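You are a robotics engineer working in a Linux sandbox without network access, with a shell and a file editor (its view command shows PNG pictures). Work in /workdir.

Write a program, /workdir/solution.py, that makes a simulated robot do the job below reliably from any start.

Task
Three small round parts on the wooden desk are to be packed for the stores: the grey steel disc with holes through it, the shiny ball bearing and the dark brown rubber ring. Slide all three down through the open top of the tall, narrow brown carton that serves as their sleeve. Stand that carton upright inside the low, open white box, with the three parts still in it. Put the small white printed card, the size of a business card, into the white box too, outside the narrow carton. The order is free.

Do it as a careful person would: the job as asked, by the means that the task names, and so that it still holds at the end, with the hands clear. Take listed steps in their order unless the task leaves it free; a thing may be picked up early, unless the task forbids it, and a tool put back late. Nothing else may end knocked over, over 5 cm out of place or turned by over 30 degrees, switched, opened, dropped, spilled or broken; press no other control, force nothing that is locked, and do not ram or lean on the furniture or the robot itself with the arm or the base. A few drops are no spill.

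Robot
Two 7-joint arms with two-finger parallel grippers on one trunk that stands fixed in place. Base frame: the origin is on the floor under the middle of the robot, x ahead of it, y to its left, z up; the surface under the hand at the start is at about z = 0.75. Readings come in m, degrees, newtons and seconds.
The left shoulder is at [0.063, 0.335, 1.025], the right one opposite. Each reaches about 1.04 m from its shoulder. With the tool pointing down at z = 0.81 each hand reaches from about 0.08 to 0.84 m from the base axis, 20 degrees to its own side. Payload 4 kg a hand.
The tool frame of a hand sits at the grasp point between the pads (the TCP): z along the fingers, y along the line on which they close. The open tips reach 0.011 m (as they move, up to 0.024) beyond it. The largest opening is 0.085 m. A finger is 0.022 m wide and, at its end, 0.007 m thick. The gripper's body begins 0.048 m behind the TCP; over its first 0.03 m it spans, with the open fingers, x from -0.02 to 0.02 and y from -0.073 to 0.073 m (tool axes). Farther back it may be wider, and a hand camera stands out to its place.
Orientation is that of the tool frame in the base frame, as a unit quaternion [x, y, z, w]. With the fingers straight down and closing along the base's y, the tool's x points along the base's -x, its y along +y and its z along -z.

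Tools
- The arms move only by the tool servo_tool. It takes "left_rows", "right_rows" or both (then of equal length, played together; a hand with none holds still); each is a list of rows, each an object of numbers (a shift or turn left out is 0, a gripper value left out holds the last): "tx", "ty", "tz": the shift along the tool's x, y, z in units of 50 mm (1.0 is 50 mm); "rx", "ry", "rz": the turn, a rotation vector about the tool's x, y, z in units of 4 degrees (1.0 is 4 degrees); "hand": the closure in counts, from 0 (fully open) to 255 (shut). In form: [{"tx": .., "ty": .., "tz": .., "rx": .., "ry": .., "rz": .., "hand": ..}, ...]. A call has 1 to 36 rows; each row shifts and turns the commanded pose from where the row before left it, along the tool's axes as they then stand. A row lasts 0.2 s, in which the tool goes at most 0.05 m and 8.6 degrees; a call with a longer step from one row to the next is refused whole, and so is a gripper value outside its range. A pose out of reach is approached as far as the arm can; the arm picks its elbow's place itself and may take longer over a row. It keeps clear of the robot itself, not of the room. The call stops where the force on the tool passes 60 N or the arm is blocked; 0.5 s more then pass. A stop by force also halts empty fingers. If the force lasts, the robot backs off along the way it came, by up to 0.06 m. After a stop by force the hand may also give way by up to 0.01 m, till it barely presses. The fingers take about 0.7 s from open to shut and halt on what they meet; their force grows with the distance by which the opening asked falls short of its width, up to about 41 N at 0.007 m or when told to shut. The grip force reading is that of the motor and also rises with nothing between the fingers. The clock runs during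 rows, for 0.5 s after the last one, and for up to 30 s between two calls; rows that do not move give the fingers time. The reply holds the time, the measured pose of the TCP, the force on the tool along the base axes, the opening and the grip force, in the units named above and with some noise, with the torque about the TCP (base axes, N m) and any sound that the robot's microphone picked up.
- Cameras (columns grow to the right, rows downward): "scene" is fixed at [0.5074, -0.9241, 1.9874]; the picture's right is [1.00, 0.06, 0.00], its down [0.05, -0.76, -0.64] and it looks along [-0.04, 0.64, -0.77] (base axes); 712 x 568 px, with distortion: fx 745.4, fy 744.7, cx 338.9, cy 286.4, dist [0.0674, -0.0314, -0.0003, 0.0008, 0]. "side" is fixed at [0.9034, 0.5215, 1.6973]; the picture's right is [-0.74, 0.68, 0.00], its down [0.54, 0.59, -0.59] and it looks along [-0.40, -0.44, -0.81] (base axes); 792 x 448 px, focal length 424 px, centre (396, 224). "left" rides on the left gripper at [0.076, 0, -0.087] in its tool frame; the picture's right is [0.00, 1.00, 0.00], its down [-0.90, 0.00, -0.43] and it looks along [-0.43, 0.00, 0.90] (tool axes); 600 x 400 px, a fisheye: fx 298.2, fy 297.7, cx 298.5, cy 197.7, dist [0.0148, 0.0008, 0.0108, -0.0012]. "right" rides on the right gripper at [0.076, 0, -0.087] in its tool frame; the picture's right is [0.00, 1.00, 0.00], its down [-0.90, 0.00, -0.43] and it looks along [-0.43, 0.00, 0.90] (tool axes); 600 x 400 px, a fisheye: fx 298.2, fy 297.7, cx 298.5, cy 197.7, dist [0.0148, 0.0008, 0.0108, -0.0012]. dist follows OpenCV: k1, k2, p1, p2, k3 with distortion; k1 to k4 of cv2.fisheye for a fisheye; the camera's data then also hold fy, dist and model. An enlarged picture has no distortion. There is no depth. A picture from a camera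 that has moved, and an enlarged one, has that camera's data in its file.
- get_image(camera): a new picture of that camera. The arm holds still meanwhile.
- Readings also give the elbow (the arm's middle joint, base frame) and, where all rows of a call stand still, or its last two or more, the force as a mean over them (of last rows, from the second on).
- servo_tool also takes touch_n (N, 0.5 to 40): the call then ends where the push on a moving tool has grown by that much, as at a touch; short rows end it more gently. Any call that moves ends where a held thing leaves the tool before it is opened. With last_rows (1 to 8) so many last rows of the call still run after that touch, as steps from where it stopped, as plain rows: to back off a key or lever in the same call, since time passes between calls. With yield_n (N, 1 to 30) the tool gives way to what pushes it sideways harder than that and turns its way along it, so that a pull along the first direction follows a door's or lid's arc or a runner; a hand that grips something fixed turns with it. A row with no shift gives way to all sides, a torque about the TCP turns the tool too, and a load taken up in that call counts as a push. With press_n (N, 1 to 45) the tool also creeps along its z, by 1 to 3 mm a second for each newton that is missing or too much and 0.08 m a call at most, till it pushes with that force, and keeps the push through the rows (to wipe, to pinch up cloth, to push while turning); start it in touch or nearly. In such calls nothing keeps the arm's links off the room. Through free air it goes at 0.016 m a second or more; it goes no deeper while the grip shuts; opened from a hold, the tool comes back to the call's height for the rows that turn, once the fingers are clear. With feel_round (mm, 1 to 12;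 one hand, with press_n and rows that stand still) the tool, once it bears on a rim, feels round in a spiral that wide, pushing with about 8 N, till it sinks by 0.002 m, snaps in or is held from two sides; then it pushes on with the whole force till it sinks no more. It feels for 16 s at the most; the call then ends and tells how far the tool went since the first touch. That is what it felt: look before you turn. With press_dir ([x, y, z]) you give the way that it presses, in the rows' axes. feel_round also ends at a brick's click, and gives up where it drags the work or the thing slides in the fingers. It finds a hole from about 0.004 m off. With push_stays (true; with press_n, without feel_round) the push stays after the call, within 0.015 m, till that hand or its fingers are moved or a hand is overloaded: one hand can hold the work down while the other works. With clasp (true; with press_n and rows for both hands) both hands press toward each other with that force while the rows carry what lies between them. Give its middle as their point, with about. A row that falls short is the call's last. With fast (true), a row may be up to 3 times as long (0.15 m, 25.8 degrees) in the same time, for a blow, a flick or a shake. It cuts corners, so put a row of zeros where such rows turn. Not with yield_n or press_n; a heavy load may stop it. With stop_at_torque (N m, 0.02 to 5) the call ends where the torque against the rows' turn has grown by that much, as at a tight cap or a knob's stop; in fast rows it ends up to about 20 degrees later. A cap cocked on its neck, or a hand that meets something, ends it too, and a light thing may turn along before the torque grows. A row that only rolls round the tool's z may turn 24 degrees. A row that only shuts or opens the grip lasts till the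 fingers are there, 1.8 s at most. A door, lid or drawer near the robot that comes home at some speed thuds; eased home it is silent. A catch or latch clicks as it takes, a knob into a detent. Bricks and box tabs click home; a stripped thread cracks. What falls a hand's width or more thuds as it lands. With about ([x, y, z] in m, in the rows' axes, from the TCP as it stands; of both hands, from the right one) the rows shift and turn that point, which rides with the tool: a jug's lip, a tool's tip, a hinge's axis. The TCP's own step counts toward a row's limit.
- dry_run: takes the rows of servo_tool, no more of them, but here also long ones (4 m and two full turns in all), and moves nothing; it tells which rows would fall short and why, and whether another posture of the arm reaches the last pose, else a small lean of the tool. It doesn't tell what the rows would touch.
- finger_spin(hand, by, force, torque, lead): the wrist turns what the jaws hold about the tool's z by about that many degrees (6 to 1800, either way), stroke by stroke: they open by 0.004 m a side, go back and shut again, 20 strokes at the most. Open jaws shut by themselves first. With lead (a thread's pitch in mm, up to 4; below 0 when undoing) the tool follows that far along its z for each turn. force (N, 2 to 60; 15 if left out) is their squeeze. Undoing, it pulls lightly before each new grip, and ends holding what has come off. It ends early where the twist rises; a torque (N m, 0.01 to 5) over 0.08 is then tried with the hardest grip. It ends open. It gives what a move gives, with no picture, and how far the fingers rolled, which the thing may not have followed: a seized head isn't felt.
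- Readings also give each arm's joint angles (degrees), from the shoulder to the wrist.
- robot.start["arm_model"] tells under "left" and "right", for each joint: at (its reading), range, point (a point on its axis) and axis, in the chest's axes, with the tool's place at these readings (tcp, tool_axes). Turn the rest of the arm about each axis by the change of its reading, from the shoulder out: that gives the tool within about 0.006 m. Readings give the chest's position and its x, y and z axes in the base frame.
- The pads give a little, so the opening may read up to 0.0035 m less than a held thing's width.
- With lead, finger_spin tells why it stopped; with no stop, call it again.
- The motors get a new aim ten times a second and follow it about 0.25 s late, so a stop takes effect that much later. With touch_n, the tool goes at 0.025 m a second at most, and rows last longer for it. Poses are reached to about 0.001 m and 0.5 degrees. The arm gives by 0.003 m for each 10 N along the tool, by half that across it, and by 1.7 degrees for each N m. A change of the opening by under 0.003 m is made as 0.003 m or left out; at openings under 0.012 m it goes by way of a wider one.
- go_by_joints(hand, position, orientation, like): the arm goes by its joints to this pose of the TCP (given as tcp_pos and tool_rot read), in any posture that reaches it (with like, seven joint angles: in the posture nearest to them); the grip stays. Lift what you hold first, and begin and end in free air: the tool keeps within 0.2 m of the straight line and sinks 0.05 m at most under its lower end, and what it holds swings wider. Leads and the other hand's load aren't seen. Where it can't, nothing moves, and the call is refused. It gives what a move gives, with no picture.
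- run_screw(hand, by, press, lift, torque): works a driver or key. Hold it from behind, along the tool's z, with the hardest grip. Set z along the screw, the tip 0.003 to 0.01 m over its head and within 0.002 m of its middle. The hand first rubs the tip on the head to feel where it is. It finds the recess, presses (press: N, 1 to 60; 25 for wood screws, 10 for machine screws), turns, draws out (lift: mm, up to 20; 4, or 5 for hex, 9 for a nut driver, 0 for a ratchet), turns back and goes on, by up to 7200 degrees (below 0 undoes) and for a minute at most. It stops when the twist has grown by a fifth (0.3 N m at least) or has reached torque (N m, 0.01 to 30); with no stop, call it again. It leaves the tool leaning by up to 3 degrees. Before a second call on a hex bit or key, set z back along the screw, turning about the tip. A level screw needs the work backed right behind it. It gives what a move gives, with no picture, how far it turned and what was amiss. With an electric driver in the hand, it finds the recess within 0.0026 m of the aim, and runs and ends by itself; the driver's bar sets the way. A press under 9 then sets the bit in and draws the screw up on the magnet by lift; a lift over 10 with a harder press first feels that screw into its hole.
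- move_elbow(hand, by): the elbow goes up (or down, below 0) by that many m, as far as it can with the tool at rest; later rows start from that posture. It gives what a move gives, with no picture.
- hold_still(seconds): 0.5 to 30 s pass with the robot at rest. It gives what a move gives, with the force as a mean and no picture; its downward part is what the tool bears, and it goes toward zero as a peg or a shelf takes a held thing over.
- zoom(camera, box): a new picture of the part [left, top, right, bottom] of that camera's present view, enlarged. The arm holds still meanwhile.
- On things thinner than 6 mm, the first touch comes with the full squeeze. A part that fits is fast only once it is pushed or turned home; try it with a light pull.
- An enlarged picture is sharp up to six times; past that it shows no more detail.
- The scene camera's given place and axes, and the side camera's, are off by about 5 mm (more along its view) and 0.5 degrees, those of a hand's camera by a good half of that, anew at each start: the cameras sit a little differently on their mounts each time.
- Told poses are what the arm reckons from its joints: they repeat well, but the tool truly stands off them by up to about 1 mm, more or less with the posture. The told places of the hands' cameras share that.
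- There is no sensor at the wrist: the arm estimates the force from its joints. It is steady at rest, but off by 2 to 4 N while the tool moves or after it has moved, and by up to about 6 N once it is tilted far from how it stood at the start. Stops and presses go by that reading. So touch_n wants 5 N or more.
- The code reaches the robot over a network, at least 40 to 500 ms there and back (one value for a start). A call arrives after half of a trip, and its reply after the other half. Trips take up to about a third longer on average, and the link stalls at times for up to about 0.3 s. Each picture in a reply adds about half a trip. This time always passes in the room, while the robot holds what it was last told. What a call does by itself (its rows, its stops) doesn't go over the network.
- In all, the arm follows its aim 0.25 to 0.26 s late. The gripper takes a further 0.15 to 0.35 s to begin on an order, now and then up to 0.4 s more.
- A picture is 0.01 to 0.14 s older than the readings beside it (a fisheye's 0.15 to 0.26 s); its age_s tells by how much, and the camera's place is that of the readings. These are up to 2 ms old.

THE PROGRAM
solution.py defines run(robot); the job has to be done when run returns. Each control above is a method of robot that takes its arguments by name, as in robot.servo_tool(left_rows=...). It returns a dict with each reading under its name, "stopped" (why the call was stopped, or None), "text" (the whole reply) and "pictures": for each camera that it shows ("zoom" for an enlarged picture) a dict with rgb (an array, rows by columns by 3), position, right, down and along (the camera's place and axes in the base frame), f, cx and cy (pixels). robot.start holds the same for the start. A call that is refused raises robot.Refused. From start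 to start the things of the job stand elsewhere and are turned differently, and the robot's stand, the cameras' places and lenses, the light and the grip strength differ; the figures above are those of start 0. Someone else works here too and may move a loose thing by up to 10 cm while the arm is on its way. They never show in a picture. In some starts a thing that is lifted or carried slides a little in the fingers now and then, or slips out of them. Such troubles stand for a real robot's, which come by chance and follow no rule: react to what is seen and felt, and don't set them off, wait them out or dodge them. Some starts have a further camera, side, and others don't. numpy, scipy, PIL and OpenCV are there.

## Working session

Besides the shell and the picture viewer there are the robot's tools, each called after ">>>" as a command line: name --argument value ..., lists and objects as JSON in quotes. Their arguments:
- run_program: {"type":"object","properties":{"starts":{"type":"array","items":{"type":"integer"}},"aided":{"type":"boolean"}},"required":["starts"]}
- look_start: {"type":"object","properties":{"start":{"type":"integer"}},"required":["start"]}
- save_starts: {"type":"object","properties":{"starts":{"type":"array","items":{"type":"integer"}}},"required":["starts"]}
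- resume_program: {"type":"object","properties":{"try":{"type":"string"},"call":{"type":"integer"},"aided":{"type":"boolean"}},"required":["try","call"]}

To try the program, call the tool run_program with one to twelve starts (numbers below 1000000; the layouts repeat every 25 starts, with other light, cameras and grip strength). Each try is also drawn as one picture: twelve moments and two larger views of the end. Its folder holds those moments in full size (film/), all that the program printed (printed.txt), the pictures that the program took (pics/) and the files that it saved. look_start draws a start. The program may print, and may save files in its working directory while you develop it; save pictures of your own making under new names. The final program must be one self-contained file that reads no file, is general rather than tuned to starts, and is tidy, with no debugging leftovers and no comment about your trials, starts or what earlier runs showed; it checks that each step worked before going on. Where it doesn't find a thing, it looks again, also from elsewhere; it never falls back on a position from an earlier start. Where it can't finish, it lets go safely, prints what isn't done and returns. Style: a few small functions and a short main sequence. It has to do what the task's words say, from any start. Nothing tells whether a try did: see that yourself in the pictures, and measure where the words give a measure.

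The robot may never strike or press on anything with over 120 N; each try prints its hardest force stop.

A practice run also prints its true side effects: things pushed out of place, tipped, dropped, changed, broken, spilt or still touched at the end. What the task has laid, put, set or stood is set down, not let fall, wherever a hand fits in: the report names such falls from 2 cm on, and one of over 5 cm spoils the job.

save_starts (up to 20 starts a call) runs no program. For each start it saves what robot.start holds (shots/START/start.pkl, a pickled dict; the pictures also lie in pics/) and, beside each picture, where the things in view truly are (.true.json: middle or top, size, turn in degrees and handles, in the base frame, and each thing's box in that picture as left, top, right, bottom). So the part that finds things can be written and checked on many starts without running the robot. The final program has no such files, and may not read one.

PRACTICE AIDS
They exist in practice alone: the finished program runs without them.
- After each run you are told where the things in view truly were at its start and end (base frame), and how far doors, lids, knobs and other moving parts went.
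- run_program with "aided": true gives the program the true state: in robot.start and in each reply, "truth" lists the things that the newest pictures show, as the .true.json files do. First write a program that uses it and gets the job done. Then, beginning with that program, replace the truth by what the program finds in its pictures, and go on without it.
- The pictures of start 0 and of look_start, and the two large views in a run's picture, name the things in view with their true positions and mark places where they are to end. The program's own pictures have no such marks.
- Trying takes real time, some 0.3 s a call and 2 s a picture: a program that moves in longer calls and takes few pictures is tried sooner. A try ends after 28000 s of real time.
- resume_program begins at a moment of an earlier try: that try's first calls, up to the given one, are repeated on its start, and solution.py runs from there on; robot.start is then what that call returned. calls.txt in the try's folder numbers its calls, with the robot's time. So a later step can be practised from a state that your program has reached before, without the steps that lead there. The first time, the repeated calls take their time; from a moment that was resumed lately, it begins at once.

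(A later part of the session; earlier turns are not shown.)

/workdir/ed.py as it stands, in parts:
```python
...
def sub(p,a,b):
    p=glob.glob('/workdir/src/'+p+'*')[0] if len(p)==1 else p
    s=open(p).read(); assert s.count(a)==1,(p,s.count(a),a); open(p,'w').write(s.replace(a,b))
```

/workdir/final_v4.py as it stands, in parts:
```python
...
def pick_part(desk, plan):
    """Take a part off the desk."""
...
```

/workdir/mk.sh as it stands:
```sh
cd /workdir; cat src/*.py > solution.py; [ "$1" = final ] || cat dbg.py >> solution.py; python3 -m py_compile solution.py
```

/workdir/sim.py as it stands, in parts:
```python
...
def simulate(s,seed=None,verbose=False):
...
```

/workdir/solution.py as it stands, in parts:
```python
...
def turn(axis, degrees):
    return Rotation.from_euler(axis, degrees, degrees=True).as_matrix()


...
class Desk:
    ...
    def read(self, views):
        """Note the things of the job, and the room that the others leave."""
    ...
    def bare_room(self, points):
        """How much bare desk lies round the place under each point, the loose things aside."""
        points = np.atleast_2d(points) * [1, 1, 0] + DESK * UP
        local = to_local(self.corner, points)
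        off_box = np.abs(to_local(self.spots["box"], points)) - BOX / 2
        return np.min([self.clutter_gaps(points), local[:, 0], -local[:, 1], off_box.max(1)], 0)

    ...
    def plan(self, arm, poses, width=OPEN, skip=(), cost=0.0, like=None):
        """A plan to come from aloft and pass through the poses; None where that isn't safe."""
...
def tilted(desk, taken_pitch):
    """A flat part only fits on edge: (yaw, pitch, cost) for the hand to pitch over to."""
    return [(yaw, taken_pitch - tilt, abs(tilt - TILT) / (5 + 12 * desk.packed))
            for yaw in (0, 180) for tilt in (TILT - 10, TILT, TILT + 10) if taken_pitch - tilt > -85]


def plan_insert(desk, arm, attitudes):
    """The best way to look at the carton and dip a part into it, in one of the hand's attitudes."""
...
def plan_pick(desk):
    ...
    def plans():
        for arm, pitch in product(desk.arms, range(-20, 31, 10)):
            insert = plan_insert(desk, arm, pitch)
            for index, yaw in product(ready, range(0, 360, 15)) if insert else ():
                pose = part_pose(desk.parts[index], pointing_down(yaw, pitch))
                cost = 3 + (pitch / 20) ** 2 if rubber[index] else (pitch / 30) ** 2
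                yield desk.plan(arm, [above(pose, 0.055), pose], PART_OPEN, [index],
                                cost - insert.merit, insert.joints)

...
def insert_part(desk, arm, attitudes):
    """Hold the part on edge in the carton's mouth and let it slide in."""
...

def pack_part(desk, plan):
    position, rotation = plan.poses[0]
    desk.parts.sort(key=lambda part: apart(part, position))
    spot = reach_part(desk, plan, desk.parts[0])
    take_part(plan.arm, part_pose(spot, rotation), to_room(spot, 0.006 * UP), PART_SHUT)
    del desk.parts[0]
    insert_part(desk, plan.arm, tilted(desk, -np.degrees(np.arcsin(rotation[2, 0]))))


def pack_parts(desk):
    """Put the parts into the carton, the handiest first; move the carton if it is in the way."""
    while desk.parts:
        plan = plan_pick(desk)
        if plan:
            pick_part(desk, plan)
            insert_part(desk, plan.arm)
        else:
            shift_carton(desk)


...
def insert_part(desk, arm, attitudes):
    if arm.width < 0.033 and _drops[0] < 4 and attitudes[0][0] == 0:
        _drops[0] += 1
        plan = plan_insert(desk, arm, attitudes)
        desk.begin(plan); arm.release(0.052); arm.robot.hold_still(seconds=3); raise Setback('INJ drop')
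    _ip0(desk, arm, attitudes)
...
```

```bash
cd /workdir; cat src/f_carton.py src/g_card.py src/h_main.py; echo ------; cat inj3.py; echo -----; cat sim.py; echo -----; cat dbg.py
```

```text
# ---------------------------------------------------------------- the carton

SAG = 0.042                             # how far the carton can slide down between the pads
OVER_DESK = SAG + 0.02                  # lifts that clear the desk and the white box even then
OVER_BOX = OVER_DESK + BOX[2]


def carton_pose(spot, yaw, pitch, floor=0.0):
    """The pose that holds the standing carton just under its rim, clear of the knuckles."""
    depth = np.interp(abs(pitch), (15, 45), (0.02, 0.006))
    return to_room(spot, (floor + CARTON[2] - depth) * UP), pointing_down(spot[2] + yaw, pitch)


def carton_balls(pose):
    """Balls round the carton that hangs upright from a hand in this pose, in the tool frame."""
    return np.c_[np.outer(np.linspace(0.005, 0.125, 5), -UP) @ pose[1], np.full(5, 0.046)]


def plan_carry(desk, goal):
    """The best plan to carry the carton upright to a spot, with its grasp and its turn there; or None."""
    options, carton, box = [], desk.spots["carton"], desk.spots["box"]
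    boxed = apart(goal, box) < BOX[0] / 2
    grasps = product(range(0, 360, 90), (0, -15, 15, -30, 30, -45))
    lifts = [OVER_BOX] if boxed else [OVER_DESK, OVER_BOX]
    for arm, flip, (yaw, pitch), lift in product(desk.arms, (0, 180), grasps, lifts):
        start, end = (carton_pose(spot, yaw, pitch) for spot in (carton, goal + flip * UP))
        halts = [above(end, lift)]
        if boxed:
            halts += peeks(halts[0], in_the_way(CARTON[0], carton_balls(end)), "box", box)
        for halt in halts:
            poses = [above(start, 0.1), start, above(start, lift), halt, above(end, lift), end]
            feet = np.array([position for position, _ in through(poses[2:5])]) - (0.1 + SAG) * UP
            cost = (abs(pitch) / 45 + abs(wrap(goal[2] + flip - carton[2])) / 200 + (yaw % 180 == 0)
                    + 4 * (apart(start[0], halt[0]) + apart(halt[0], end[0]))
                    + 15 * lift - 80 * min(desk.clutter_gaps(feet).min(), 0.055)
                    + (1.5 if halt is halts[0] else desk.risk(halt)))
            plan = desk.gaps(feet, ["carton"]).min() > 0.055 and desk.plan(arm, poses, OPEN, ["carton"], cost)
            if plan:
                options.append((plan, (yaw, pitch), flip * UP))
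    return max(options, key=lambda option: option[0].merit, default=None)


def grasp_carton(arm, pose, width):
    """Come down round the carton's mouth and shut the fingers gently on it."""
    arm.move(above(pose, 0.05), 0.015)
    if arm.creep(pose) > 0.004:
        raise Setback("the fingers met the carton's rim")
    arm.grip_gently(width)


def pick_carton(desk, plan, grasp):
    """Take the carton by its top and carry it to where the plan looks ahead."""
    arm = desk.begin(plan, OPEN)
    desk.update("carton", arm.look())
    pose = carton_pose(desk.spots["carton"], *grasp)
    grasp_carton(arm, pose, CARTON[0 if grasp[0] % 180 else 1])
    del desk.spots["carton"]
    arm.load = Load("carton", pose, carton_balls(pose))
    arm.check_load()
    arm.move(at_height(pose, plan.poses[3][0][2]), 0.015)
    arm.move(plan.poses[3], 0.025, 5)
    return arm


def stand_carton(desk, arm, grasp, spot, floor):
    """Lower the held carton till it stands, let go, and see that it stays upright there."""
    pose = carton_pose(spot, *grasp, floor)
    hover = at_height(pose, arm.aim[0][2])
    arm.move(hover, 0.02, 4)
    if arm.creep(above(pose, -0.003)) > SAG + 0.008:
        arm.move(hover, 0.01)
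        raise Setback("the carton came down on something")
    arm.release(OPEN)
    arm.move(above(pose, 0.1), 0.015)
    desk.spots["carton"] = spot
    desk.update("carton", arm.look(), rise=floor)


def free_spots(desk, skip=()):
    """Spots with room all round that both hands reach, off the card's way to the edge; the best first."""
    points = AREA[::10, ::10].reshape(-1, 3) + DESK * UP
    room = np.minimum(desk.gaps(points, ["chair", *skip]), desk.bare_room(points))
    if "card" in desk.spots and not desk.in_box("card"):
        for point in np.linspace(desk.spots["card"], desk.corner, 10):
            room = np.minimum(room, apart(points.T, point) - 0.03)
    merit = np.minimum(room, 0.14) - 0.2 * apart(points.T, (0.7, 0.05))
    return points[np.argsort(-merit)[:60]] * [1, 1, 0]


def shift_carton(desk):
    """Stand the carton on a free spot that has not been tried, with its broad side to the robot."""
    desk.awkward.append(desk.spots["carton"])
    for spot in free_spots(desk, ["carton"]):
        carry = min(apart(spot, tried) for tried in desk.awkward) > 0.03 and plan_carry(desk, spot)
        if carry:
            plan, grasp, flip = carry
            return stand_carton(desk, pick_carton(desk, plan, grasp), grasp, spot + flip, 0.0)
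    raise Setback("the carton has no better place to stand")


def box_carton(desk):
    """Stand the carton in the half of the white box that the card leaves free."""
    card = desk.spots.get("card", desk.spots["box"])
    end = -np.copysign(0.033, to_local(desk.spots["box"], card)[1])

    def place():
        return np.array([*to_room(desk.spots["box"], [0, end, 0])[:2], desk.spots["box"][2] + 90])

    carry = plan_carry(desk, place())
    if carry is None:
        return shift_carton(desk)
    plan, grasp, flip = carry
    arm = pick_carton(desk, plan, grasp)
    if apart(arm.aim[0], place()) > 0.03:
        desk.update("box", arm.look())
    stand_carton(desk, arm, grasp, place() + flip, WALL)


def plan_raise(desk):
    """A plan to take the lying carton by its mouth and tip it up, drawing its foot over the desk."""
    spot, height = desk.fallen
    toward = (free_spots(desk)[0] - spot) * [1, 1, 0]
    hands = [(0, pitch) for pitch in range(0, 46, 15)] + [(180, -pitch) for pitch in range(15, 61, 15)]

    def plans():
        for hand, pull, twist in product(hands, (0, 0.5, 1), range(-150, 151, 30)):
            poses, feet = [], []
            for share in np.linspace(0, 1, 7):
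                place = spot + share * (pull * toward + twist * UP)
                carton = turn("ZY", (place[2], -90 * share))
                hinge = to_room(place, [share * height - CARTON[2] / 2, 0, 0.004 * share])
                feet.append(hinge + carton @ [0.02, 0, height / 2])
                poses.append((hinge + carton @ [CARTON[2] - 0.012, 0, height - 0.022],
                              carton @ pointing_down(*hand)))
            if desk.gaps(np.array(feet[2:])).min() > 0.04 and desk.bare_room(feet[-1])[0] > 0.04:
                cost = pull + abs(twist) / 90 + abs(abs(hand[1]) - 45) / 30
                yield from (desk.plan(arm, [above(poses[0], 0.1), *poses], cost=cost) for arm in desk.arms)

    return best(plans())


def raise_carton(desk):
    """Stand the carton up again where it has fallen over."""
    plan = plan_raise(desk)
    arm, upright = desk.begin(plan, OPEN), above(plan.poses[-1], -0.006)
    grasp_carton(arm, plan.poses[1], CARTON[:2].sum() - desk.fallen[1])
    arm.load = Load("carton", plan.poses[1])
    for pose in plan.poses[2:]:
        arm.move(pose, 0.01, 4)
    arm.creep(upright)
    arm.release(OPEN)
    arm.move(above(upright, 0.1), 0.015)
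    print("The carton had fallen over: a part that rolled off the desk would go unnoticed.")


# ---------------------------------------------------------------- the card

SLANT = 30                              # the card sticks out over the left edge at this angle
INSET = 0.011                           # with its middle this far from the edge
BITE = 0.02                             # how much of it the pads take
END_GRIP = np.array([0.009, CARD[1] / 2 - BITE + tip_reach(0), 0])      # TCPs in the card's frame
SIDE_GRIP = np.array([BITE - CARD[0] / 2 - tip_reach(0), -0.008, 0])


def level(heading):
    """Tool orientation with the fingers level along a heading, one over the other."""
    return pointing_down(heading + 90, 0, -90)


def edge_spot(desk, inset):
    return np.array([*to_room(desk.corner, [0.085, -inset, 0])[:2], desk.corner[2] + SLANT])


def plan_slide(desk, goal):
    """A stroke with two fingertips on the card that brings it nearer to a spot."""
    card = desk.spots["card"].copy()
    card[2] = goal[2] + wrap(card[2] - goal[2], 180)
    strokes = np.ceil(max(apart(card, goal) / 0.2, abs(card[2] - goal[2]) / 45, 0.1))

    def plans(end):
        for arm, yaw, pitch in product(desk.arms, range(-90, 91, 30), (0, -15, -25, -35)):
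            poses = []
            for spot in (card, end):
                rotation = pointing_down(spot[2] + yaw, pitch)
                tip = rotation @ [0.011 * np.sign(pitch), 0, tip_reach(0.016)]
                poses.append((to_room(spot, [0, -0.012, CARD[2]]) - tip, rotation))
            yield desk.plan(arm, [above(poses[0], 0.07), *poses], 0.016,
                            cost=abs(pitch) / 60 + abs(yaw) / 200 + arm.parked)

    for detour in (0, 25, -25, 50, -50, 75, -75, 100, -100):
        end = card + turn("z", detour) @ (goal - card) / strokes
        way = np.linspace(card, end, 9)[2:] * [1, 1, 0] + DESK * UP
        room = min(desk.gaps(way).min(), desk.clutter_gaps(way).min() + 0.02,
                   desk.bare_room(end)[0] + 0.01 if detour else 1)
        plan = best(plans(end)) if room > 0.055 else None
        if plan:
            return plan, end
    return None, None


def reach_card(desk, plan):
    """Bring the fingertips to just over the card; returns whether it shows under them."""
    arm = desk.begin(plan, 0.016)
    if arm.creep(above(plan.poses[1], 0.006)) > 0.004:
        raise Setback("the hand met something on its way to the card")
    return refine(replace(OUTLINES["card"], step=0.3, least=2), [arm.look()], desk.spots["card"])[1] > SURE


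def slide_card(desk, plan, end):
    """Press the fingertips on the card, draw it along and look where it has got to."""
    arm, card, (_, start, finish) = plan.arm, desk.spots["card"], plan.poses
    if not reach_card(desk, plan):
        sight_card(desk, [arm])
        if apart(card, desk.spots["card"]) > 0.008:
            return
        reach_card(desk, plan)
    press = dict(press_n=9, press_dir=(-UP @ start[1]).tolist())
    arm.play([{}] * 6, None, push_stays=True, **press)
    target = np.array([*finish[0][:2], arm.pose[0][2]]), finish[1]
    arm.play([{}] + arm.rows(between(arm.aim, target, 0.0065, 2)), None, **press)
    arm.steer(above(arm.aim, 0.02), 0.004, 2)
    arm.aim = arm.pose
    desk.spots["card"] = end
    sight_card(desk, [arm])


def sight_card(desk, arms):
    """Look closely at the card, and at the desk's edge if that is near."""
    view = desk.look_at(to_room(desk.spots["card"], [0, 0, 0]), arms, -0.02)
    desk.update("card", view, radius=0.12)
    if apart(desk.spots["card"], edge_spot(desk, INSET)) < 0.07:
        corner, score = comb(OUTLINES["edge"], view, desk.corner, (0, 0.013, 2))
        if score > SURE:
            desk.corner = corner


def overhang_card(desk):
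    """Slide the card till one end sticks out over the desk's left edge."""
    sight_card(desk, desk.arms)
    for _ in range(12):
        card, goal = desk.spots["card"], edge_spot(desk, INSET)
        twist = abs(wrap(card[2] - goal[2], 180))
        if abs(to_local(desk.corner, card)[1] + INSET) < 0.003 and apart(card, goal) < 0.02 and twist < 6:
            return
        if apart(card, goal) > 0.06 or twist > 15:
            goal = edge_spot(desk, 0.04)
        plan, end = plan_slide(desk, goal)
        if plan:
            slide_card(desk, plan, end)
        else:
            shift_carton(desk)
    raise Setback("the card could not be slid to the edge")


def take_card(desk, arm, pose, length):
    """Creep round the card and shut the fingers gently on it; back off if they don't feel it."""
    before = arm.aim
    if arm.creep(pose) < 0.004:
        arm.grip(0.012)
        arm.grip(0)
    if not arm.feels_something() or arm.width > 0.004:
        arm.grip(0.025)
        arm.move(before, 0.01)
        raise Setback(f"the {arm.side} hand missed the card")
    lean = pointing_down(0, 0, -30 * arm.sign)
    edge = to_room(free_spots(desk)[0], 0.002 * UP), lean
    arm.load = Load("card", behind(edge, tip_reach(0) - BITE + length))


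def pinch_card(desk):
    """Take the overhanging end by its faces with the left hand and lift the card in over the desk."""
    card = desk.spots["card"].copy()
    card[2] = desk.corner[2] + SLANT + wrap(card[2] - desk.corner[2] - SLANT, 180)
    pose = to_room(card, END_GRIP + CARD[2] * UP), level(card[2] - 90)
    before = behind(pose, 0.04)
    arm = desk.begin(desk.plan(desk.left, [above(before, 0.1), before, pose], 0.025), 0.025)
    arm.move(before, 0.015)
    take_card(desk, arm, pose, CARD[1])
    del desk.spots["card"]
    arm.move(above(pose, 0.015), 0.008)
    arm.move(above(behind(pose, -0.065), 0.08), 0.02)


def plan_hand_over(desk):
    """Plans for both hands to meet over bare desk, the card tilted up toward the right one."""
    options = []
    for x, y, yaw, height in product((0.17, 0.22), (0.2, 0.1, 0), (25, 40), (0.15, 0.22, 0.32)):
        middle = np.array([to_room(desk.corner, [x, y - desk.corner[1], 0])[0], y, DESK + height])
        card = turn("ZY", (yaw, 55))
        offer = middle + card @ END_GRIP, card @ level(-90)
        take = middle + card @ SIDE_GRIP, card @ level(0) * [-1, -1, 1]
        pair = [desk.plan(desk.left, [offer, behind(offer, 0.08)], 0.025, cost=5 * height),
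                desk.plan(desk.right, [behind(take, 0.045), take], 0.025)]
        if all(pair) and min(desk.clearance([offer, take], 0.025)) > 0.05:
            options.append(pair)
    if not options:
        raise Setback("the hands have no room to meet")
    return max(options, key=lambda pair: pair[0].merit + pair[1].merit)


def hand_over(desk):
    """Pass the card to the right hand, which takes it by a long side."""
    offer, take = plan_hand_over(desk)
    left = desk.begin(offer)
    take_card(desk, desk.begin(take, 0.025, alone=False), take.poses[1], CARD[0])
    left.release(0.025)
    left.move(offer.poses[1], 0.015)


def plan_lay(desk):
    """Stand the card's free edge near one end of the box, leaning toward the middle."""
    def plans():
        for end, lean, pitch in product((0, 180), (20, 28, 36), (0, -10, 10)):
            for flip in ([1, 1, 1], [-1, -1, 1]):
                spot = desk.spots["box"] + end * UP
                rotation = pointing_down(spot[2], 0, -lean) @ turn("y", pitch) * flip
                edge = rotation @ [0, 0, tip_reach(0) - BITE + CARD[0]]
                height = WALL + 0.003 + CARD[1] / 2 * abs(rotation[2, 0])
                pose = to_room(spot, [0, 0.014 - BOX[1] / 2, height]) - edge, rotation
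                yield desk.plan(desk.right, [above(pose, 0.12), pose], 0.014,
                                cost=abs(pitch) / 10 - lean / 40)

    return best(plans())


def lay_card(desk):
    """Set the card's edge on the box's floor, and let it down off the lower finger."""
    plan, planned = plan_lay(desk), desk.spots["box"]
    arm = desk.begin(plan, alone=False)
    desk.update("box", arm.look())
    pose = plan.poses[1][0] + (desk.spots["box"] - planned) * [1, 1, 0], plan.poses[1][1]
    arm.move(above(pose, 0.08), 0.015)
    if arm.creep(pose) > 0.015:
        arm.move(plan.poses[0], 0.015)
        raise Setback("the card did not reach the box's floor")
    arm.release(0.014)
    arm.creep(behind(arm.aim, 0.03))
    desk.peer_into_box()
    if not desk.in_box("card"):
        raise Setback("the card is not to be seen in the box")


def pack_card(desk):
    if plan_lay(desk) is None:
        shift_carton(desk)
    overhang_card(desk)
    pinch_card(desk)
    hand_over(desk)
    lay_card(desk)


# ---------------------------------------------------------------- the job

ROUNDS = 20                             # of looking and working, at the most


def undone(desk):
    """What is still missing, going by the last look at the desk."""
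    checks = {"not all three parts were put into the carton": desk.packed >= 3 and not desk.parts,
              "the card is not to be seen in the white box": desk.in_box("card"),
              "the carton does not stand in the white box": desk.in_box("carton")}
    return [text for text, done in checks.items() if not done]


def open_steps(desk):
    """The steps that are still to do and whose things are in sight."""
    if not {"carton", "box"} <= set(desk.spots):
        return [raise_carton] if desk.fallen else []
    steps = {pack_parts: desk.parts,
             pack_ring_on_edge: desk.on_edge,
             pack_card: "card" in desk.spots and not desk.in_box("card"),
             box_carton: not desk.in_box("carton")}
    return [step for step, needed in steps.items() if needed]


def set_down(desk, arm):
    """Put what a hand holds back where it came from, or on a free spot of the desk."""
    position, rotation = arm.load.rest
    free, opening = np.array([*free_spots(desk)[0, :2], position[2]]), min(arm.width + 0.02, OPEN)
    rests = [arm.load.rest] + [(free, turn("z", yaw) @ rotation) for yaw in range(0, 360, 30)]
    plan = best(desk.plan(arm, [above(rest, 0.05), rest], opening) for rest in rests)
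    desk.begin(plan).creep(plan.poses[1])
    arm.release(opening)
    arm.creep(behind(arm.aim, 0.03))


def clear_hands(desk):
    """Leave both hands empty and up in the air."""
    for arm in desk.arms:
        with suppress(Setback, arm.robot.Refused):
            if arm.load:
                set_down(desk, arm)
            arm.rise()


def run(robot):
    desk = Desk(robot)
    for desk.setbacks in range(ROUNDS):
        try:
            desk.search()
            steps = open_steps(desk)
            if not steps:
                break
            for step in steps:
                step(desk)
        except (Setback, robot.Refused) as trouble:
            print("Looking again:", trouble)
            clear_hands(desk)
    clear_hands(desk)
    print("Not done: " + "; ".join(undone(desk)) if undone(desk) else "Done.")
------

# test only: let the ring fall on purpose on its way to the carton, several times; no card or boxing
_ip0 = insert_part; _drops = [0]; _rng = np.random.default_rng(int(_t.time()) % 1000)
def insert_part(desk, arm, attitudes):
    if arm.width < 0.033 and _drops[0] < 4 and attitudes[0][0] == 0:
        _drops[0] += 1
        plan = plan_insert(desk, arm, attitudes)
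        desk.begin(plan); arm.release(0.052); arm.robot.hold_still(seconds=3); raise Setback('INJ drop')
    _ip0(desk, arm, attitudes)
_os0 = open_steps
def open_steps(desk): return [s for s in _os0(desk) if s not in (pack_card, box_carton)]
ROUNDS = 8
-----
# planner-only dry simulation on true layouts, optionally with one thing displaced
import sys
from lv import *
import lv
G=lv.__dict__
D0=desk('012_start54'); C0=true_corner(54)
class Ref(Exception): pass
def simulate(s,seed=None,verbose=False):
    T=truth(s); W={n:np.array([*T[n]['centre'][:2],T[n]['yaw']]) for n in ('narrow carton','small white box','supplier card','threading die','ball bearing','oil seal')}
    D=Desk(types.SimpleNamespace(start=start(s),Refused=Ref)); D.corner=true_corner(s); log=[]
    D.room=ndimage.map_coordinates(D0.room,np.moveaxis((to_room(C0,to_local(D.corner,AREA))-AREA[0,0])/CELL,-1,0)[:2],order=1,mode='nearest')
    rad=dict(zip(W,(.04,.085,.045,.022,.022,.022)))
    if seed is not None:
        rng=np.random.default_rng(seed*100+s)
        while 1:
            n=rng.choice(list(W)) if seed<10 else 'supplier card'; p=W[n]+turn('z',rng.uniform(0,360))@[rng.uniform(.04,.1),0,0]+[0,0,rng.uniform(-20,20)]
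            if all(apart(p,W[m])>rad[n]+rad[m]+.01 for m in W if m!=n) and to_local(D.corner,p)[0]>rad[n] and D.clutter_gaps(p[None]*[1,1,0])[0]>rad[n]*(1 if seed<10 else .3): W[n]=p; log.append('moved '+n[-6:]); break
    if seed and seed>=20:
        D.spots={'carton':W['narrow carton'],'box':W['small white box']}
        while 1:
            p=np.array([*to_room(D.corner,[rng.uniform(.03,.42),-rng.uniform(.02,1.0),0])[:2],rng.uniform(0,180)])
            c=to_room(p,np.array(list(product(np.linspace(-.5,.5,5),np.linspace(-.5,.5,5),[0])))*CARD)
            if D.gaps(c).min()>0 and D.bare_room(p)[0]>0.02 and p[1]>W['small white box'][1]-.05 and D.gaps(c).min()<0.07: W['supplier card']=p; break
    D.spots=dict(zip(('carton','box','card'),W.values())); D.parts=list(W.values())[3:]
    if seed and seed>=20: D.parts=[]
    D.rings=D.parts[2:]
    def steer(a,pose,*x,**k):
        f=a.postures(through([a.aim,pose]))
        if f is None: log.append('UNREACH')
        else:
            i=np.abs(f[0][0]-a.joints).max(1).argmin(); a.joints=f[0][-1,i]
        a.aim=a.pose=pose; a.parked=False
    def swing(a,pose,j,*x):
        if a.load: log.append('swing-'+a.load.name)
        a.aim=a.pose=pose; a.joints=j; a.parked=False
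    def grip(a,w): a.width=max(w,.001); a.squeeze=10
    Arm.steer=steer; Arm.swing=swing; Arm.grip=grip; Arm.look=lambda a:None; Arm.play=lambda *a,**k:None
    Desk.peer_into_box=lambda d:d.spots.update(card=np.array([*d.right.aim[0][:2],0])*0.2+0.8*d.spots['box'])
    G['confirm']=lambda n,v,e,**k:e; G['confirm_part']=lambda v,e:e; G['comb']=lambda *a:(0,0); G['refine']=lambda *a:(0,1); G['find']=lambda *a:[]
    sc=G.setdefault('sc0',G['shift_carton']); G['shift_carton']=lambda d,*a:(log.append('shift%d'%len(d.parts)),sc(d,*a))
    ps=G.setdefault('ps0',G['slide_card']); G['slide_card']=lambda d,*a:(log.append('s'),ps(d,*a))
    pp=G.setdefault('pp0',G['pack_part']); G['pack_part']=lambda d,p:(log.append('%s%.0f'%(p.arm.side[0],-np.degrees(np.arcsin(p.poses[0][1][2,0])))),pp(d,p))
    pc=G.setdefault('pc0',G['pick_carton']); G['pick_carton']=lambda d,p,g:(log.append('c%d%s'%(g[1],'nopeek' if apart(p.poses[3][0],p.poses[4][0])<.01 and apart(p.poses[4][0],d.spots['box'])<.06 else '')),pc(d,p,g))[1]
    b0=G.setdefault('b0',Desk.begin)
    def begin(d,p,*a,**k):
        if p and d.clearance(through(p.poses),a[0] if a else p.arm.width)[1]<0: log.append('clutter%.0f'%(1000*d.clearance(through(p.poses),a[0] if a else p.arm.width)[1]))
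        return b0(d,p,*a,**k)
    Desk.begin=begin; t=time.time()
    try:
        for _ in range(4): [f(D) for f in G['open_steps'](D)]
        if G['open_steps'](D): log.append('FAIL open')
    except Setback as e:
        import traceback; log.append('FAIL %s %s'%([f.name for f in traceback.extract_tb(e.__traceback__)][2:],e)); log.append(str(D.spots)+str(D.parts))
    print(s,seed,'%.0fs'%(time.time()-t),*log,flush=True); return D
if __name__=='__main__':
    for seed in sys.argv[1:]:
        for s in range(25): simulate(s,None if seed=='n' else int(seed))
-----


# ======== development wrapper
import sys as _s, time as _t, pickle as _pk, traceback as _tb
_log = open('log.txt', 'w'); _T = {}; _now = [0, 0]; _views = []
np.set_printoptions(precision=3, suppress=True, linewidth=220)
def _p(*a): print('[%d %.0fs]' % tuple(_now), *a, file=_log, flush=True)
class _R:
    def __init__(s, r): s.r = r; s.start = r.start; s.Refused = r.Refused; s.last = r.start; s.tr(r.start)
    def tr(s, rep):
        for t in rep.get('truth') or []:
            if 'centre' in t and t['name'] in ('narrow carton', 'small white box', 'supplier card', 'threading die', 'ball bearing', 'oil seal'):
                o = _T.get(t['name']); _T[t['name']] = t
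                if o and (np.linalg.norm(np.subtract(o['centre'], t['centre'])) > 0.0025 or abs(o.get('tilt', 0) - t.get('tilt', 0)) > 2):
                    x = ''
                    for side in ('left', 'right'):
                        d = Rotation.from_quat(s.last[side + '_tool_rot']).inv().apply(np.subtract(t['centre'], s.last[side + '_tcp_pos']))
                        if np.linalg.norm(d) < 0.11: x += ' in %s tool %s' % (side, (d * 1000).round(1))
                    _p('      TRUTH', t['name'], t['centre'], 'yaw', t.get('yaw'), 'tilt', t.get('tilt'), x)
    def __getattr__(s, n):
        def f(**k):
            try: rep = getattr(s.r, n)(**k)
            except s.r.Refused as e: _p('REFUSED', n, e, np.round(k.get('like', 0))); raise
            _now[0] += 1; _now[1] = rep.get('time', _now[1])
            if 'left_tcp_pos' in rep:
                s.last = rep; side = k.get('hand') or ('left' if 'left_rows' in k else 'right')
                if k.get(side + '_rows') != [{}]:
                    _p('   .', n[:5], side, len(k.get(side + '_rows', [])), rep[side + '_tcp_pos'], 'f', rep[side + '_ft_force'], 'w', rep[side + '_width'], rep[side + '_finger_force'], 'q', np.round(rep[side + '_joint angles']).astype(int), rep.get('heard', ''))
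                if rep.get('heard'): _p('HEARD', rep['heard'])
            if rep['stopped']: _p('STOPPED', rep['stopped'][:150])
            s.tr(rep); return rep
        return f
def _wrap(name, owner=None):
    g = getattr(owner, name) if owner else globals()[name]
    def f(*a, **k):
        _p('>', name, *[x for x in a if isinstance(x, (str, int))]); return g(*a, **k)
    setattr(owner, name, f) if owner else globals().__setitem__(name, f)
for _n in 'pack_part pack_ring_on_edge insert_part shift_carton box_carton pick_carton stand_carton slide_card pinch_card hand_over lay_card raise_carton flatten_part set_down'.split():
    if _n in globals(): _wrap(_n)
_wrap('survey', Desk)
_low0 = Desk.low_way
def _low(s, plan):
    w = _low0(s, plan); _p('LOWWAY', plan.arm.load.name, w and round(w[0][0][2] - DESK, 3)); return w
Desk.low_way = _low
_cp0 = confirm_part
def confirm_part(view, e):
    s = _cp0(view, e); c = [_T[n] for n in ('threading die', 'ball bearing', 'oil seal') if n in _T]; x = ''
    if c and s is not None:
        c = min(c, key=lambda t: apart(t['centre'], s)); x = 'err %s %s' % (c['name'][-4:], ((s[:2] - c['centre'][:2]) * 1000).round(1))
    _p('FIND near part 1', '' if s is None else str(s) + x); return s
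_find0 = find
def find(outline, views, region, *a):
    r = _find0(outline, views, region, *a)
    name = [n for n, o in OUTLINES.items() if o.points.shape == outline.points.shape and np.allclose(o.points[..., :2], outline.points[..., :2])]
    name = name[0] if name else '?'
    tn = {'carton': ['narrow carton'], 'box': ['small white box'], 'card': ['supplier card'], 'part': ['threading die', 'ball bearing', 'oil seal']}.get(name, [])
    o = []
    for s in r:
        c = [_T[n] for n in tn if n in _T]; x = ''
        if c:
            c = min(c, key=lambda t: apart(t['centre'], s)); x = 'err %s %s %.1f' % (c['name'][-4:], ((s[:2] - c['centre'][:2]) * 1000).round(1), wrap(s[2] - c['yaw'], 180) * (name != 'part'))
        o.append('%s %.2f %s' % (s, likeness(outline, views, s[None])[0], x))
    _p('FIND', name, len(views), '|'.join(o)); return r
_view0 = Arm.view
def _view(s, picture, pose, **k):
    _views.append(dict(call=_now[0], side=s.side, pic={a: b for a, b in picture.items() if a != 'rgb'}, png=cv2.imencode('.png', picture['rgb'])[1], pose=pose, width=s.width, shift=s.shift, load=s.load and s.load.balls, truth=dict(_T), stack=[f.name for f in _tb.extract_stack()]))
    return _view0(s, picture, pose, **k)
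Arm.view = _view
_init0 = Setback.__init__
def _init(s, *a): _p('SETBACK', *a); Exception.__init__(s, *a)
Setback.__init__ = _init
_run0 = run
def run(robot):
    try: _run0(_R(robot))
    except Exception: _p('CRASH', _tb.format_exc()); print(_tb.format_exc()[-80:])
    _p('cpu', _t.process_time()); _pk.dump(_views, open('views.pkl', 'wb'))
```

```bash
cd /workdir; cat ed.py; python3 - <<'E'
from ed import *
sub('e','insert = plan_insert(desk, arm, pitch)','insert = plan_insert(desk, arm, tilted(desk, pitch))')
sub('e','''            pick_part(desk, plan)
            insert_part(desk, plan.arm)
''','''            pack_part(desk, plan)
''')
E
bash mk.sh final; python3 -m pyflakes solution.py 2>&1 | head; diff final_v4.py solution.py; awk 'length>115' solution.py; cat lv.py; time python3 sim.py n
```

```text
import glob
def sub(p,a,b):
    p=glob.glob('/workdir/src/'+p+'*')[0] if len(p)==1 else p
    s=open(p).read(); assert s.count(a)==1,(p,s.count(a),a); open(p,'w').write(s.replace(a,b))
python3.13: No module named pyflakes
199a200,201
>     "ring on edge": Outline(*rectangle([0.036, 0.012, 0.024]), RED - YELLOW, 0.15, (0.005, 0.01),
>                             range(0, 180, 15)),
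336,338c338
<     """The card's spot inside the box, or None. Leaning on a wall, it shows only as a pale patch."""
<     for spot in find(OUTLINES["card"].raised(WALL), [view], around(box, 0.07)):
<         return spot
---
>     """The rough spot where the card, flat or leaning, shows pale against the box's inside; or None."""
628a629
>         self.on_edge = []       # the ring's spot, if it has rolled and stands on its edge
640c641
<             if self.fallen or (len(self.spots) == 3 and self.packed + len(self.parts) >= 3):
---
>             if self.fallen or self.on_edge or (len(self.spots) == 3 and self.packed + len(self.parts) >= 3):
681c682
<         self.find_parts(views, top & ndimage.binary_closing(wood | ~top, iterations=30))
---
>         self.find_parts(views, top, wood)
694c695
<     def find_parts(self, views, region):
---
>     def find_parts(self, views, top, wood):
698a700
>         region = top & ndimage.binary_closing(wood | ~top, iterations=30)
703a706,709
>         self.on_edge = []
>         if self.packed + len(self.parts) < 3 and not self.rings:
>             spots = find(OUTLINES["ring on edge"], views, ndimage.uniform_filter(1.0 * wood, 35) > 0.75)
>             self.on_edge = [spot for spot in spots[:1] if shows("ring on edge", spot) > PLAIN]
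720c726
<         return bool(np.all(np.abs(middle[:2]) < BOX[:2] / 2 - 0.02))
---
>         return bool(np.all(np.abs(middle[:2]) < BOX[:2] / 2))
859,860c865,872
< def plan_insert(desk, arm, taken_pitch):
<     """The part only fits on edge, so the hand pitches over between taking and letting go."""
---
> def tilted(desk, taken_pitch):
>     """A flat part only fits on edge: (yaw, pitch, cost) for the hand to pitch over to."""
>     return [(yaw, taken_pitch - tilt, abs(tilt - TILT) / (5 + 12 * desk.packed))
>             for yaw in (0, 180) for tilt in (TILT - 10, TILT, TILT + 10) if taken_pitch - tilt > -85]
> 
> 
> def plan_insert(desk, arm, attitudes):
>     """The best way to look at the carton and dip a part into it, in one of the hand's attitudes."""
863d874
<     tilts = [tilt for tilt in (TILT - 10, TILT, TILT + 10) if taken_pitch - tilt > -85]
866,867c877,878
<         for side, skew, tilt in product((0, 180), (0, -10, 10), tilts):
<             pose = mouth_pose(carton, pointing_down(carton[2] + side + skew, taken_pitch - tilt), held)
---
>         for (yaw, pitch, cost), skew in product(attitudes, (0, -10, 10)):
>             pose = mouth_pose(carton, pointing_down(carton[2] + yaw + skew, pitch), held)
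869,871c880,881
<                 kick = abs(tilt - TILT) / (5 + 12 * desk.packed)
<                 cost = kick + abs(skew) / 20 + 3 * apart(peek[0], pose[0]) + desk.risk(peek)
<                 yield desk.plan(arm, [peek, above(pose, 0.03), pose], 0.05, ["carton"], cost)
---
>                 yield desk.plan(arm, [peek, above(pose, 0.03), pose], 0.05, ["carton"],
>                                 cost + abs(skew) / 20 + 3 * apart(peek[0], pose[0]) + desk.risk(peek))
886c896
<             insert = plan_insert(desk, arm, pitch)
---
>             insert = plan_insert(desk, arm, tilted(desk, pitch))
908,914c918,920
< def pick_part(desk, plan):
<     """Take a part off the desk."""
<     arm, hover = plan.arm, plan.poses[0]
<     desk.parts.sort(key=lambda part: apart(part, hover[0]))
<     spot = reach_part(desk, plan, desk.parts[0])
<     pose = part_pose(spot, hover[1])
<     arm.move(above(pose, 0.025), 0.015)
---
> def take_part(arm, pose, middle, width):
>     """Come down round a part, shut the fingers to a width, and lift it."""
>     arm.move(above(pose, 0.03), 0.015)
917,918c923,924
<     arm.grip(PART_SHUT)
<     held = (to_room(spot, 0.006 * UP) - arm.pose[0]) @ arm.pose[1] * [1, 0, 1]
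---
>     arm.grip(width)
>     held = (middle - arm.pose[0]) @ arm.pose[1] * [1, 0, 1]
920,921c926
<     del desk.parts[0]
<     arm.move(hover, 0.015)
---
>     arm.move(above(pose, 0.055), 0.015)
924,927c929,931
< def insert_part(desk, arm):
<     """Turn the held part on edge over the carton and let it slide in."""
<     pitch = -np.degrees(np.arcsin(arm.load.rest[1][2, 0]))
<     plan = plan_insert(desk, arm, round(pitch))
---
> def insert_part(desk, arm, attitudes):
>     """Hold the part on edge in the carton's mouth and let it slide in."""
>     plan = plan_insert(desk, arm, attitudes)
939a944,952
> def pack_part(desk, plan):
>     position, rotation = plan.poses[0]
>     desk.parts.sort(key=lambda part: apart(part, position))
>     spot = reach_part(desk, plan, desk.parts[0])
>     take_part(plan.arm, part_pose(spot, rotation), to_room(spot, 0.006 * UP), PART_SHUT)
>     del desk.parts[0]
>     insert_part(desk, plan.arm, tilted(desk, -np.degrees(np.arcsin(rotation[2, 0]))))
> 
> 
945,946c958
<             pick_part(desk, plan)
<             insert_part(desk, plan.arm)
---
>             pack_part(desk, plan)
950a963,982
> def pack_ring_on_edge(desk):
>     """Take the standing ring by its faces; held so, it goes into the carton as it is."""
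>     def pose(spot, rotation):
>         return behind((to_room(spot, 0.02 * UP), rotation), tip_reach(0.01))
> 
>     spot, opening = desk.on_edge[0], 0.035
>     attitudes = [(yaw, pitch, abs(pitch) / 45) for yaw in (90, 270) for pitch in range(-60, 31, 15)]
>     arms = [arm for arm in desk.arms if plan_insert(desk, arm, attitudes)]
>     grasps = [pose(spot, pointing_down(spot[2] + yaw, pitch)) for yaw in (0, 180) for pitch in range(-45, 46, 15)]
>     plan = best(desk.plan(arm, [above(grasp, 0.06), grasp], opening, cost=abs(grasp[1][2, 0]))
>                 for arm, grasp in product(arms, grasps))
>     if plan is None:
>         return shift_carton(desk)
>     spot, score = refine(OUTLINES["ring on edge"], [desk.begin(plan, opening).look()], spot)
>     if score < SURE / 2:
>         raise Setback("the ring is not where it was expected")
>     take_part(plan.arm, pose(spot, plan.poses[1][1]), to_room(spot, 0.02 * UP), 0)
>     insert_part(desk, plan.arm, attitudes)
> 
> 
1319a1352
>              pack_ring_on_edge: desk.on_edge,
import glob,time,types,pickle
exec(''.join(open(f).read() for f in sorted(glob.glob('/workdir/src/*.py'))))
from cam import start
np.set_printoptions(precision=3,suppress=True,linewidth=200)
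def recs(run):
    V=pickle.load(open(glob.glob(f'runs/{run}*/views.pkl')[0],'rb'))
    for r in V:
        r['pic']['rgb']=cv2.imdecode(r['png'],1)
        r['view']=Arm.view(types.SimpleNamespace(width=r['width'],shift=r['shift'],load=None if r.get('load') is None else types.SimpleNamespace(balls=r['load'])),r['pic'],r['pose'])
    return V
def d(p):
    if not p: return None
    R=p.poses[-1][1]; return '%s yaw %.0f pitch %.0f m %.2f q%s'%(p.arm.side,np.degrees(np.arctan2(R[1,0],R[0,0])),-np.degrees(np.arcsin(R[2,0])),p.merit,p.joints.round().astype(int))
def desk(run):
    V=recs(run); D=Desk(types.SimpleNamespace(start=start(0))); D.read([r['view'] for r in V[:10]]); return D
from tab import truth
def true_corner(s):
    c=truth(s%25)['supplier card']; yaw=c['yaw']-9.6
    return np.array([*(np.array(c['centre'])-turn('z',yaw)@[0.348,-0.255,0])[:2],yaw])
def sets(n):
    V=pickle.load(open(f'v/{n}.pkl','rb'))
    for r in V:
        r['pic']['rgb']=cv2.imdecode(r['png'],1)
        r['view']=Arm.view(types.SimpleNamespace(width=r['width'],shift=r['shift'],load=None if r.get('load') is None else types.SimpleNamespace(balls=r['load'])),r['pic'],r['pose'])
    return V
def tspot(r,n): t=r['truth'][n]; return np.array([*t['centre'][:2],t['yaw']])
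0 None 4s r10 r30 swing-part r10 s s s c-45nopeek
1 None 4s l10 r10 shift1 c-30 l20 swing-part s s s c-30
2 None 5s l10 r20 r-0 s s s c0
3 None 4s l10 swing-part shift2 c30 l20 swing-part l10 swing-part s s s c-15
4 None 4s l10 l10 l10 s s s c-15
5 None 4s r10 r30 swing-part r10 s s s c-15
6 None 4s l10 l30 swing-part l-0 s s s c15
7 None 4s l10 l-10 r-0 s s s swing-card c-15
8 None 5s l10 l30 l10 s s s c0
9 None 4s l10 swing-part shift2 c-30 r10 swing-part l10 s s s c-15
10 None 3s r30 r30 clutter-5 l20 swing-part s s s c-15
11 None 5s l10 l-0 l10 s s s c0
12 None 3s r20 r20 r10 s s s c-30
13 None 3s r20 r20 l10 swing-part s s s c-15
14 None 4s l10 r10 l-0 swing-part s s s c-30
15 None 4s l10 l10 r-10 s s s c-15
16 None 5s l-0 r10 r10 s s s c-15
17 None 4s r10 swing-part l10 l20 swing-part s s s c-30
18 None 3s l-0 l-0 l30 swing-part s s s swing-card c-15
19 None 3s r10 swing-part r-10 r20 swing-part s s s swing-card c-30nopeek
20 None 4s l20 l30 swing-part l10 s s s c0
21 None 5s shift3 c-45 UNREACH l10 l20 r10 s s s c-30nopeek
22 None 5s r-10 swing-part shift2 c-15 l20 l10 s s s swing-card c0
23 None 4s l10 l10 l20 swing-part s s s c-30
24 None 3s l20 swing-part r10 l20 s s s c-15
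real	1m52.414s
user	1m52.296s
sys	0m0.372s
```

```bash
cd /workdir; cat > names.py <<'E'
import ast,builtins,re,symtable
src=open('solution.py').read(); T=symtable.symtable(src,'s','exec')
top={s.get_name() for s in T.get_symbols() if s.is_assigned() or s.is_imported() or s.is_namespace()}
def walk(t):
    for s in t.get_symbols():
        if s.is_global() and s.is_referenced() and s.get_name() not in top and not hasattr(builtins,s.get_name()): print('UNDEFINED',s.get_name(),t.get_name())
        if t.get_type()=='function' and s.is_local() and not s.is_referenced() and not s.get_name().startswith(('_','.')) and not any(s.get_name() in [x.get_name() for x in c.get_symbols()] for c in t.get_children()): print('unused local',s.get_name(),t.get_name())
    for c in t.get_children(): walk(c)
walk(T)
names=set(top)|{n.name for n in ast.walk(ast.parse(src)) if isinstance(n,ast.FunctionDef)}
for n in names:
    if len(re.findall(r'\b%s\b'%n,src))<2: print('unused',n)
E
python3 names.py
cat > t57.py <<'E'
import sim
from sim import *
G=sim.G
for s in range(0,25,2):
    os0=G.setdefault('os0',G['open_steps'])
    rng=np.random.default_rng(s); st={'n':0}
    def os_(D):
        if st['n']==0:
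            st['n']=1
            D.parts=[]; D.packed=2
            while 1:
                p=D.spots['carton']+turn('z',rng.uniform(0,360))@[rng.uniform(.06,.2),0,0]; p[2]=rng.uniform(0,180)
                if D.bare_room(p)[0]>0.02: break
            D.on_edge=[p]; G['refine']=lambda o,v,r,*a:(r,1)
        if D.packed>=3: return []
        return [G['pack_ring_on_edge']]
    G['open_steps']=os_
    simulate(s)
E
python3 t57.py; bash mk.sh; cat inj3.py >> solution.py
```

```text
unused local which candidates
unused local halves find_fallen
unused local edges camera_shift
unused local gap camera_shift
unused local hinge postures
unused local offset survey
unused local rotation survey
unused local shows find_parts
unused local width clearance
unused local elbows plan
unused local height low_way
unused local desk tilted
unused local taken_pitch tilted
unused local rotation set_down
unused local free set_down
unused run
0 None 0s
2 None 1s
4 None 1s shift0 c-30 swing-part
6 None 1s shift0 c-30
8 None 1s clutter-2
10 None 1s shift0 c-15 UNREACH
12 None 1s
14 None 1s shift0 c-15 UNREACH swing-part
16 None 1s
18 None 0s
20 None 1s
22 None 0s
24 None 0s
```

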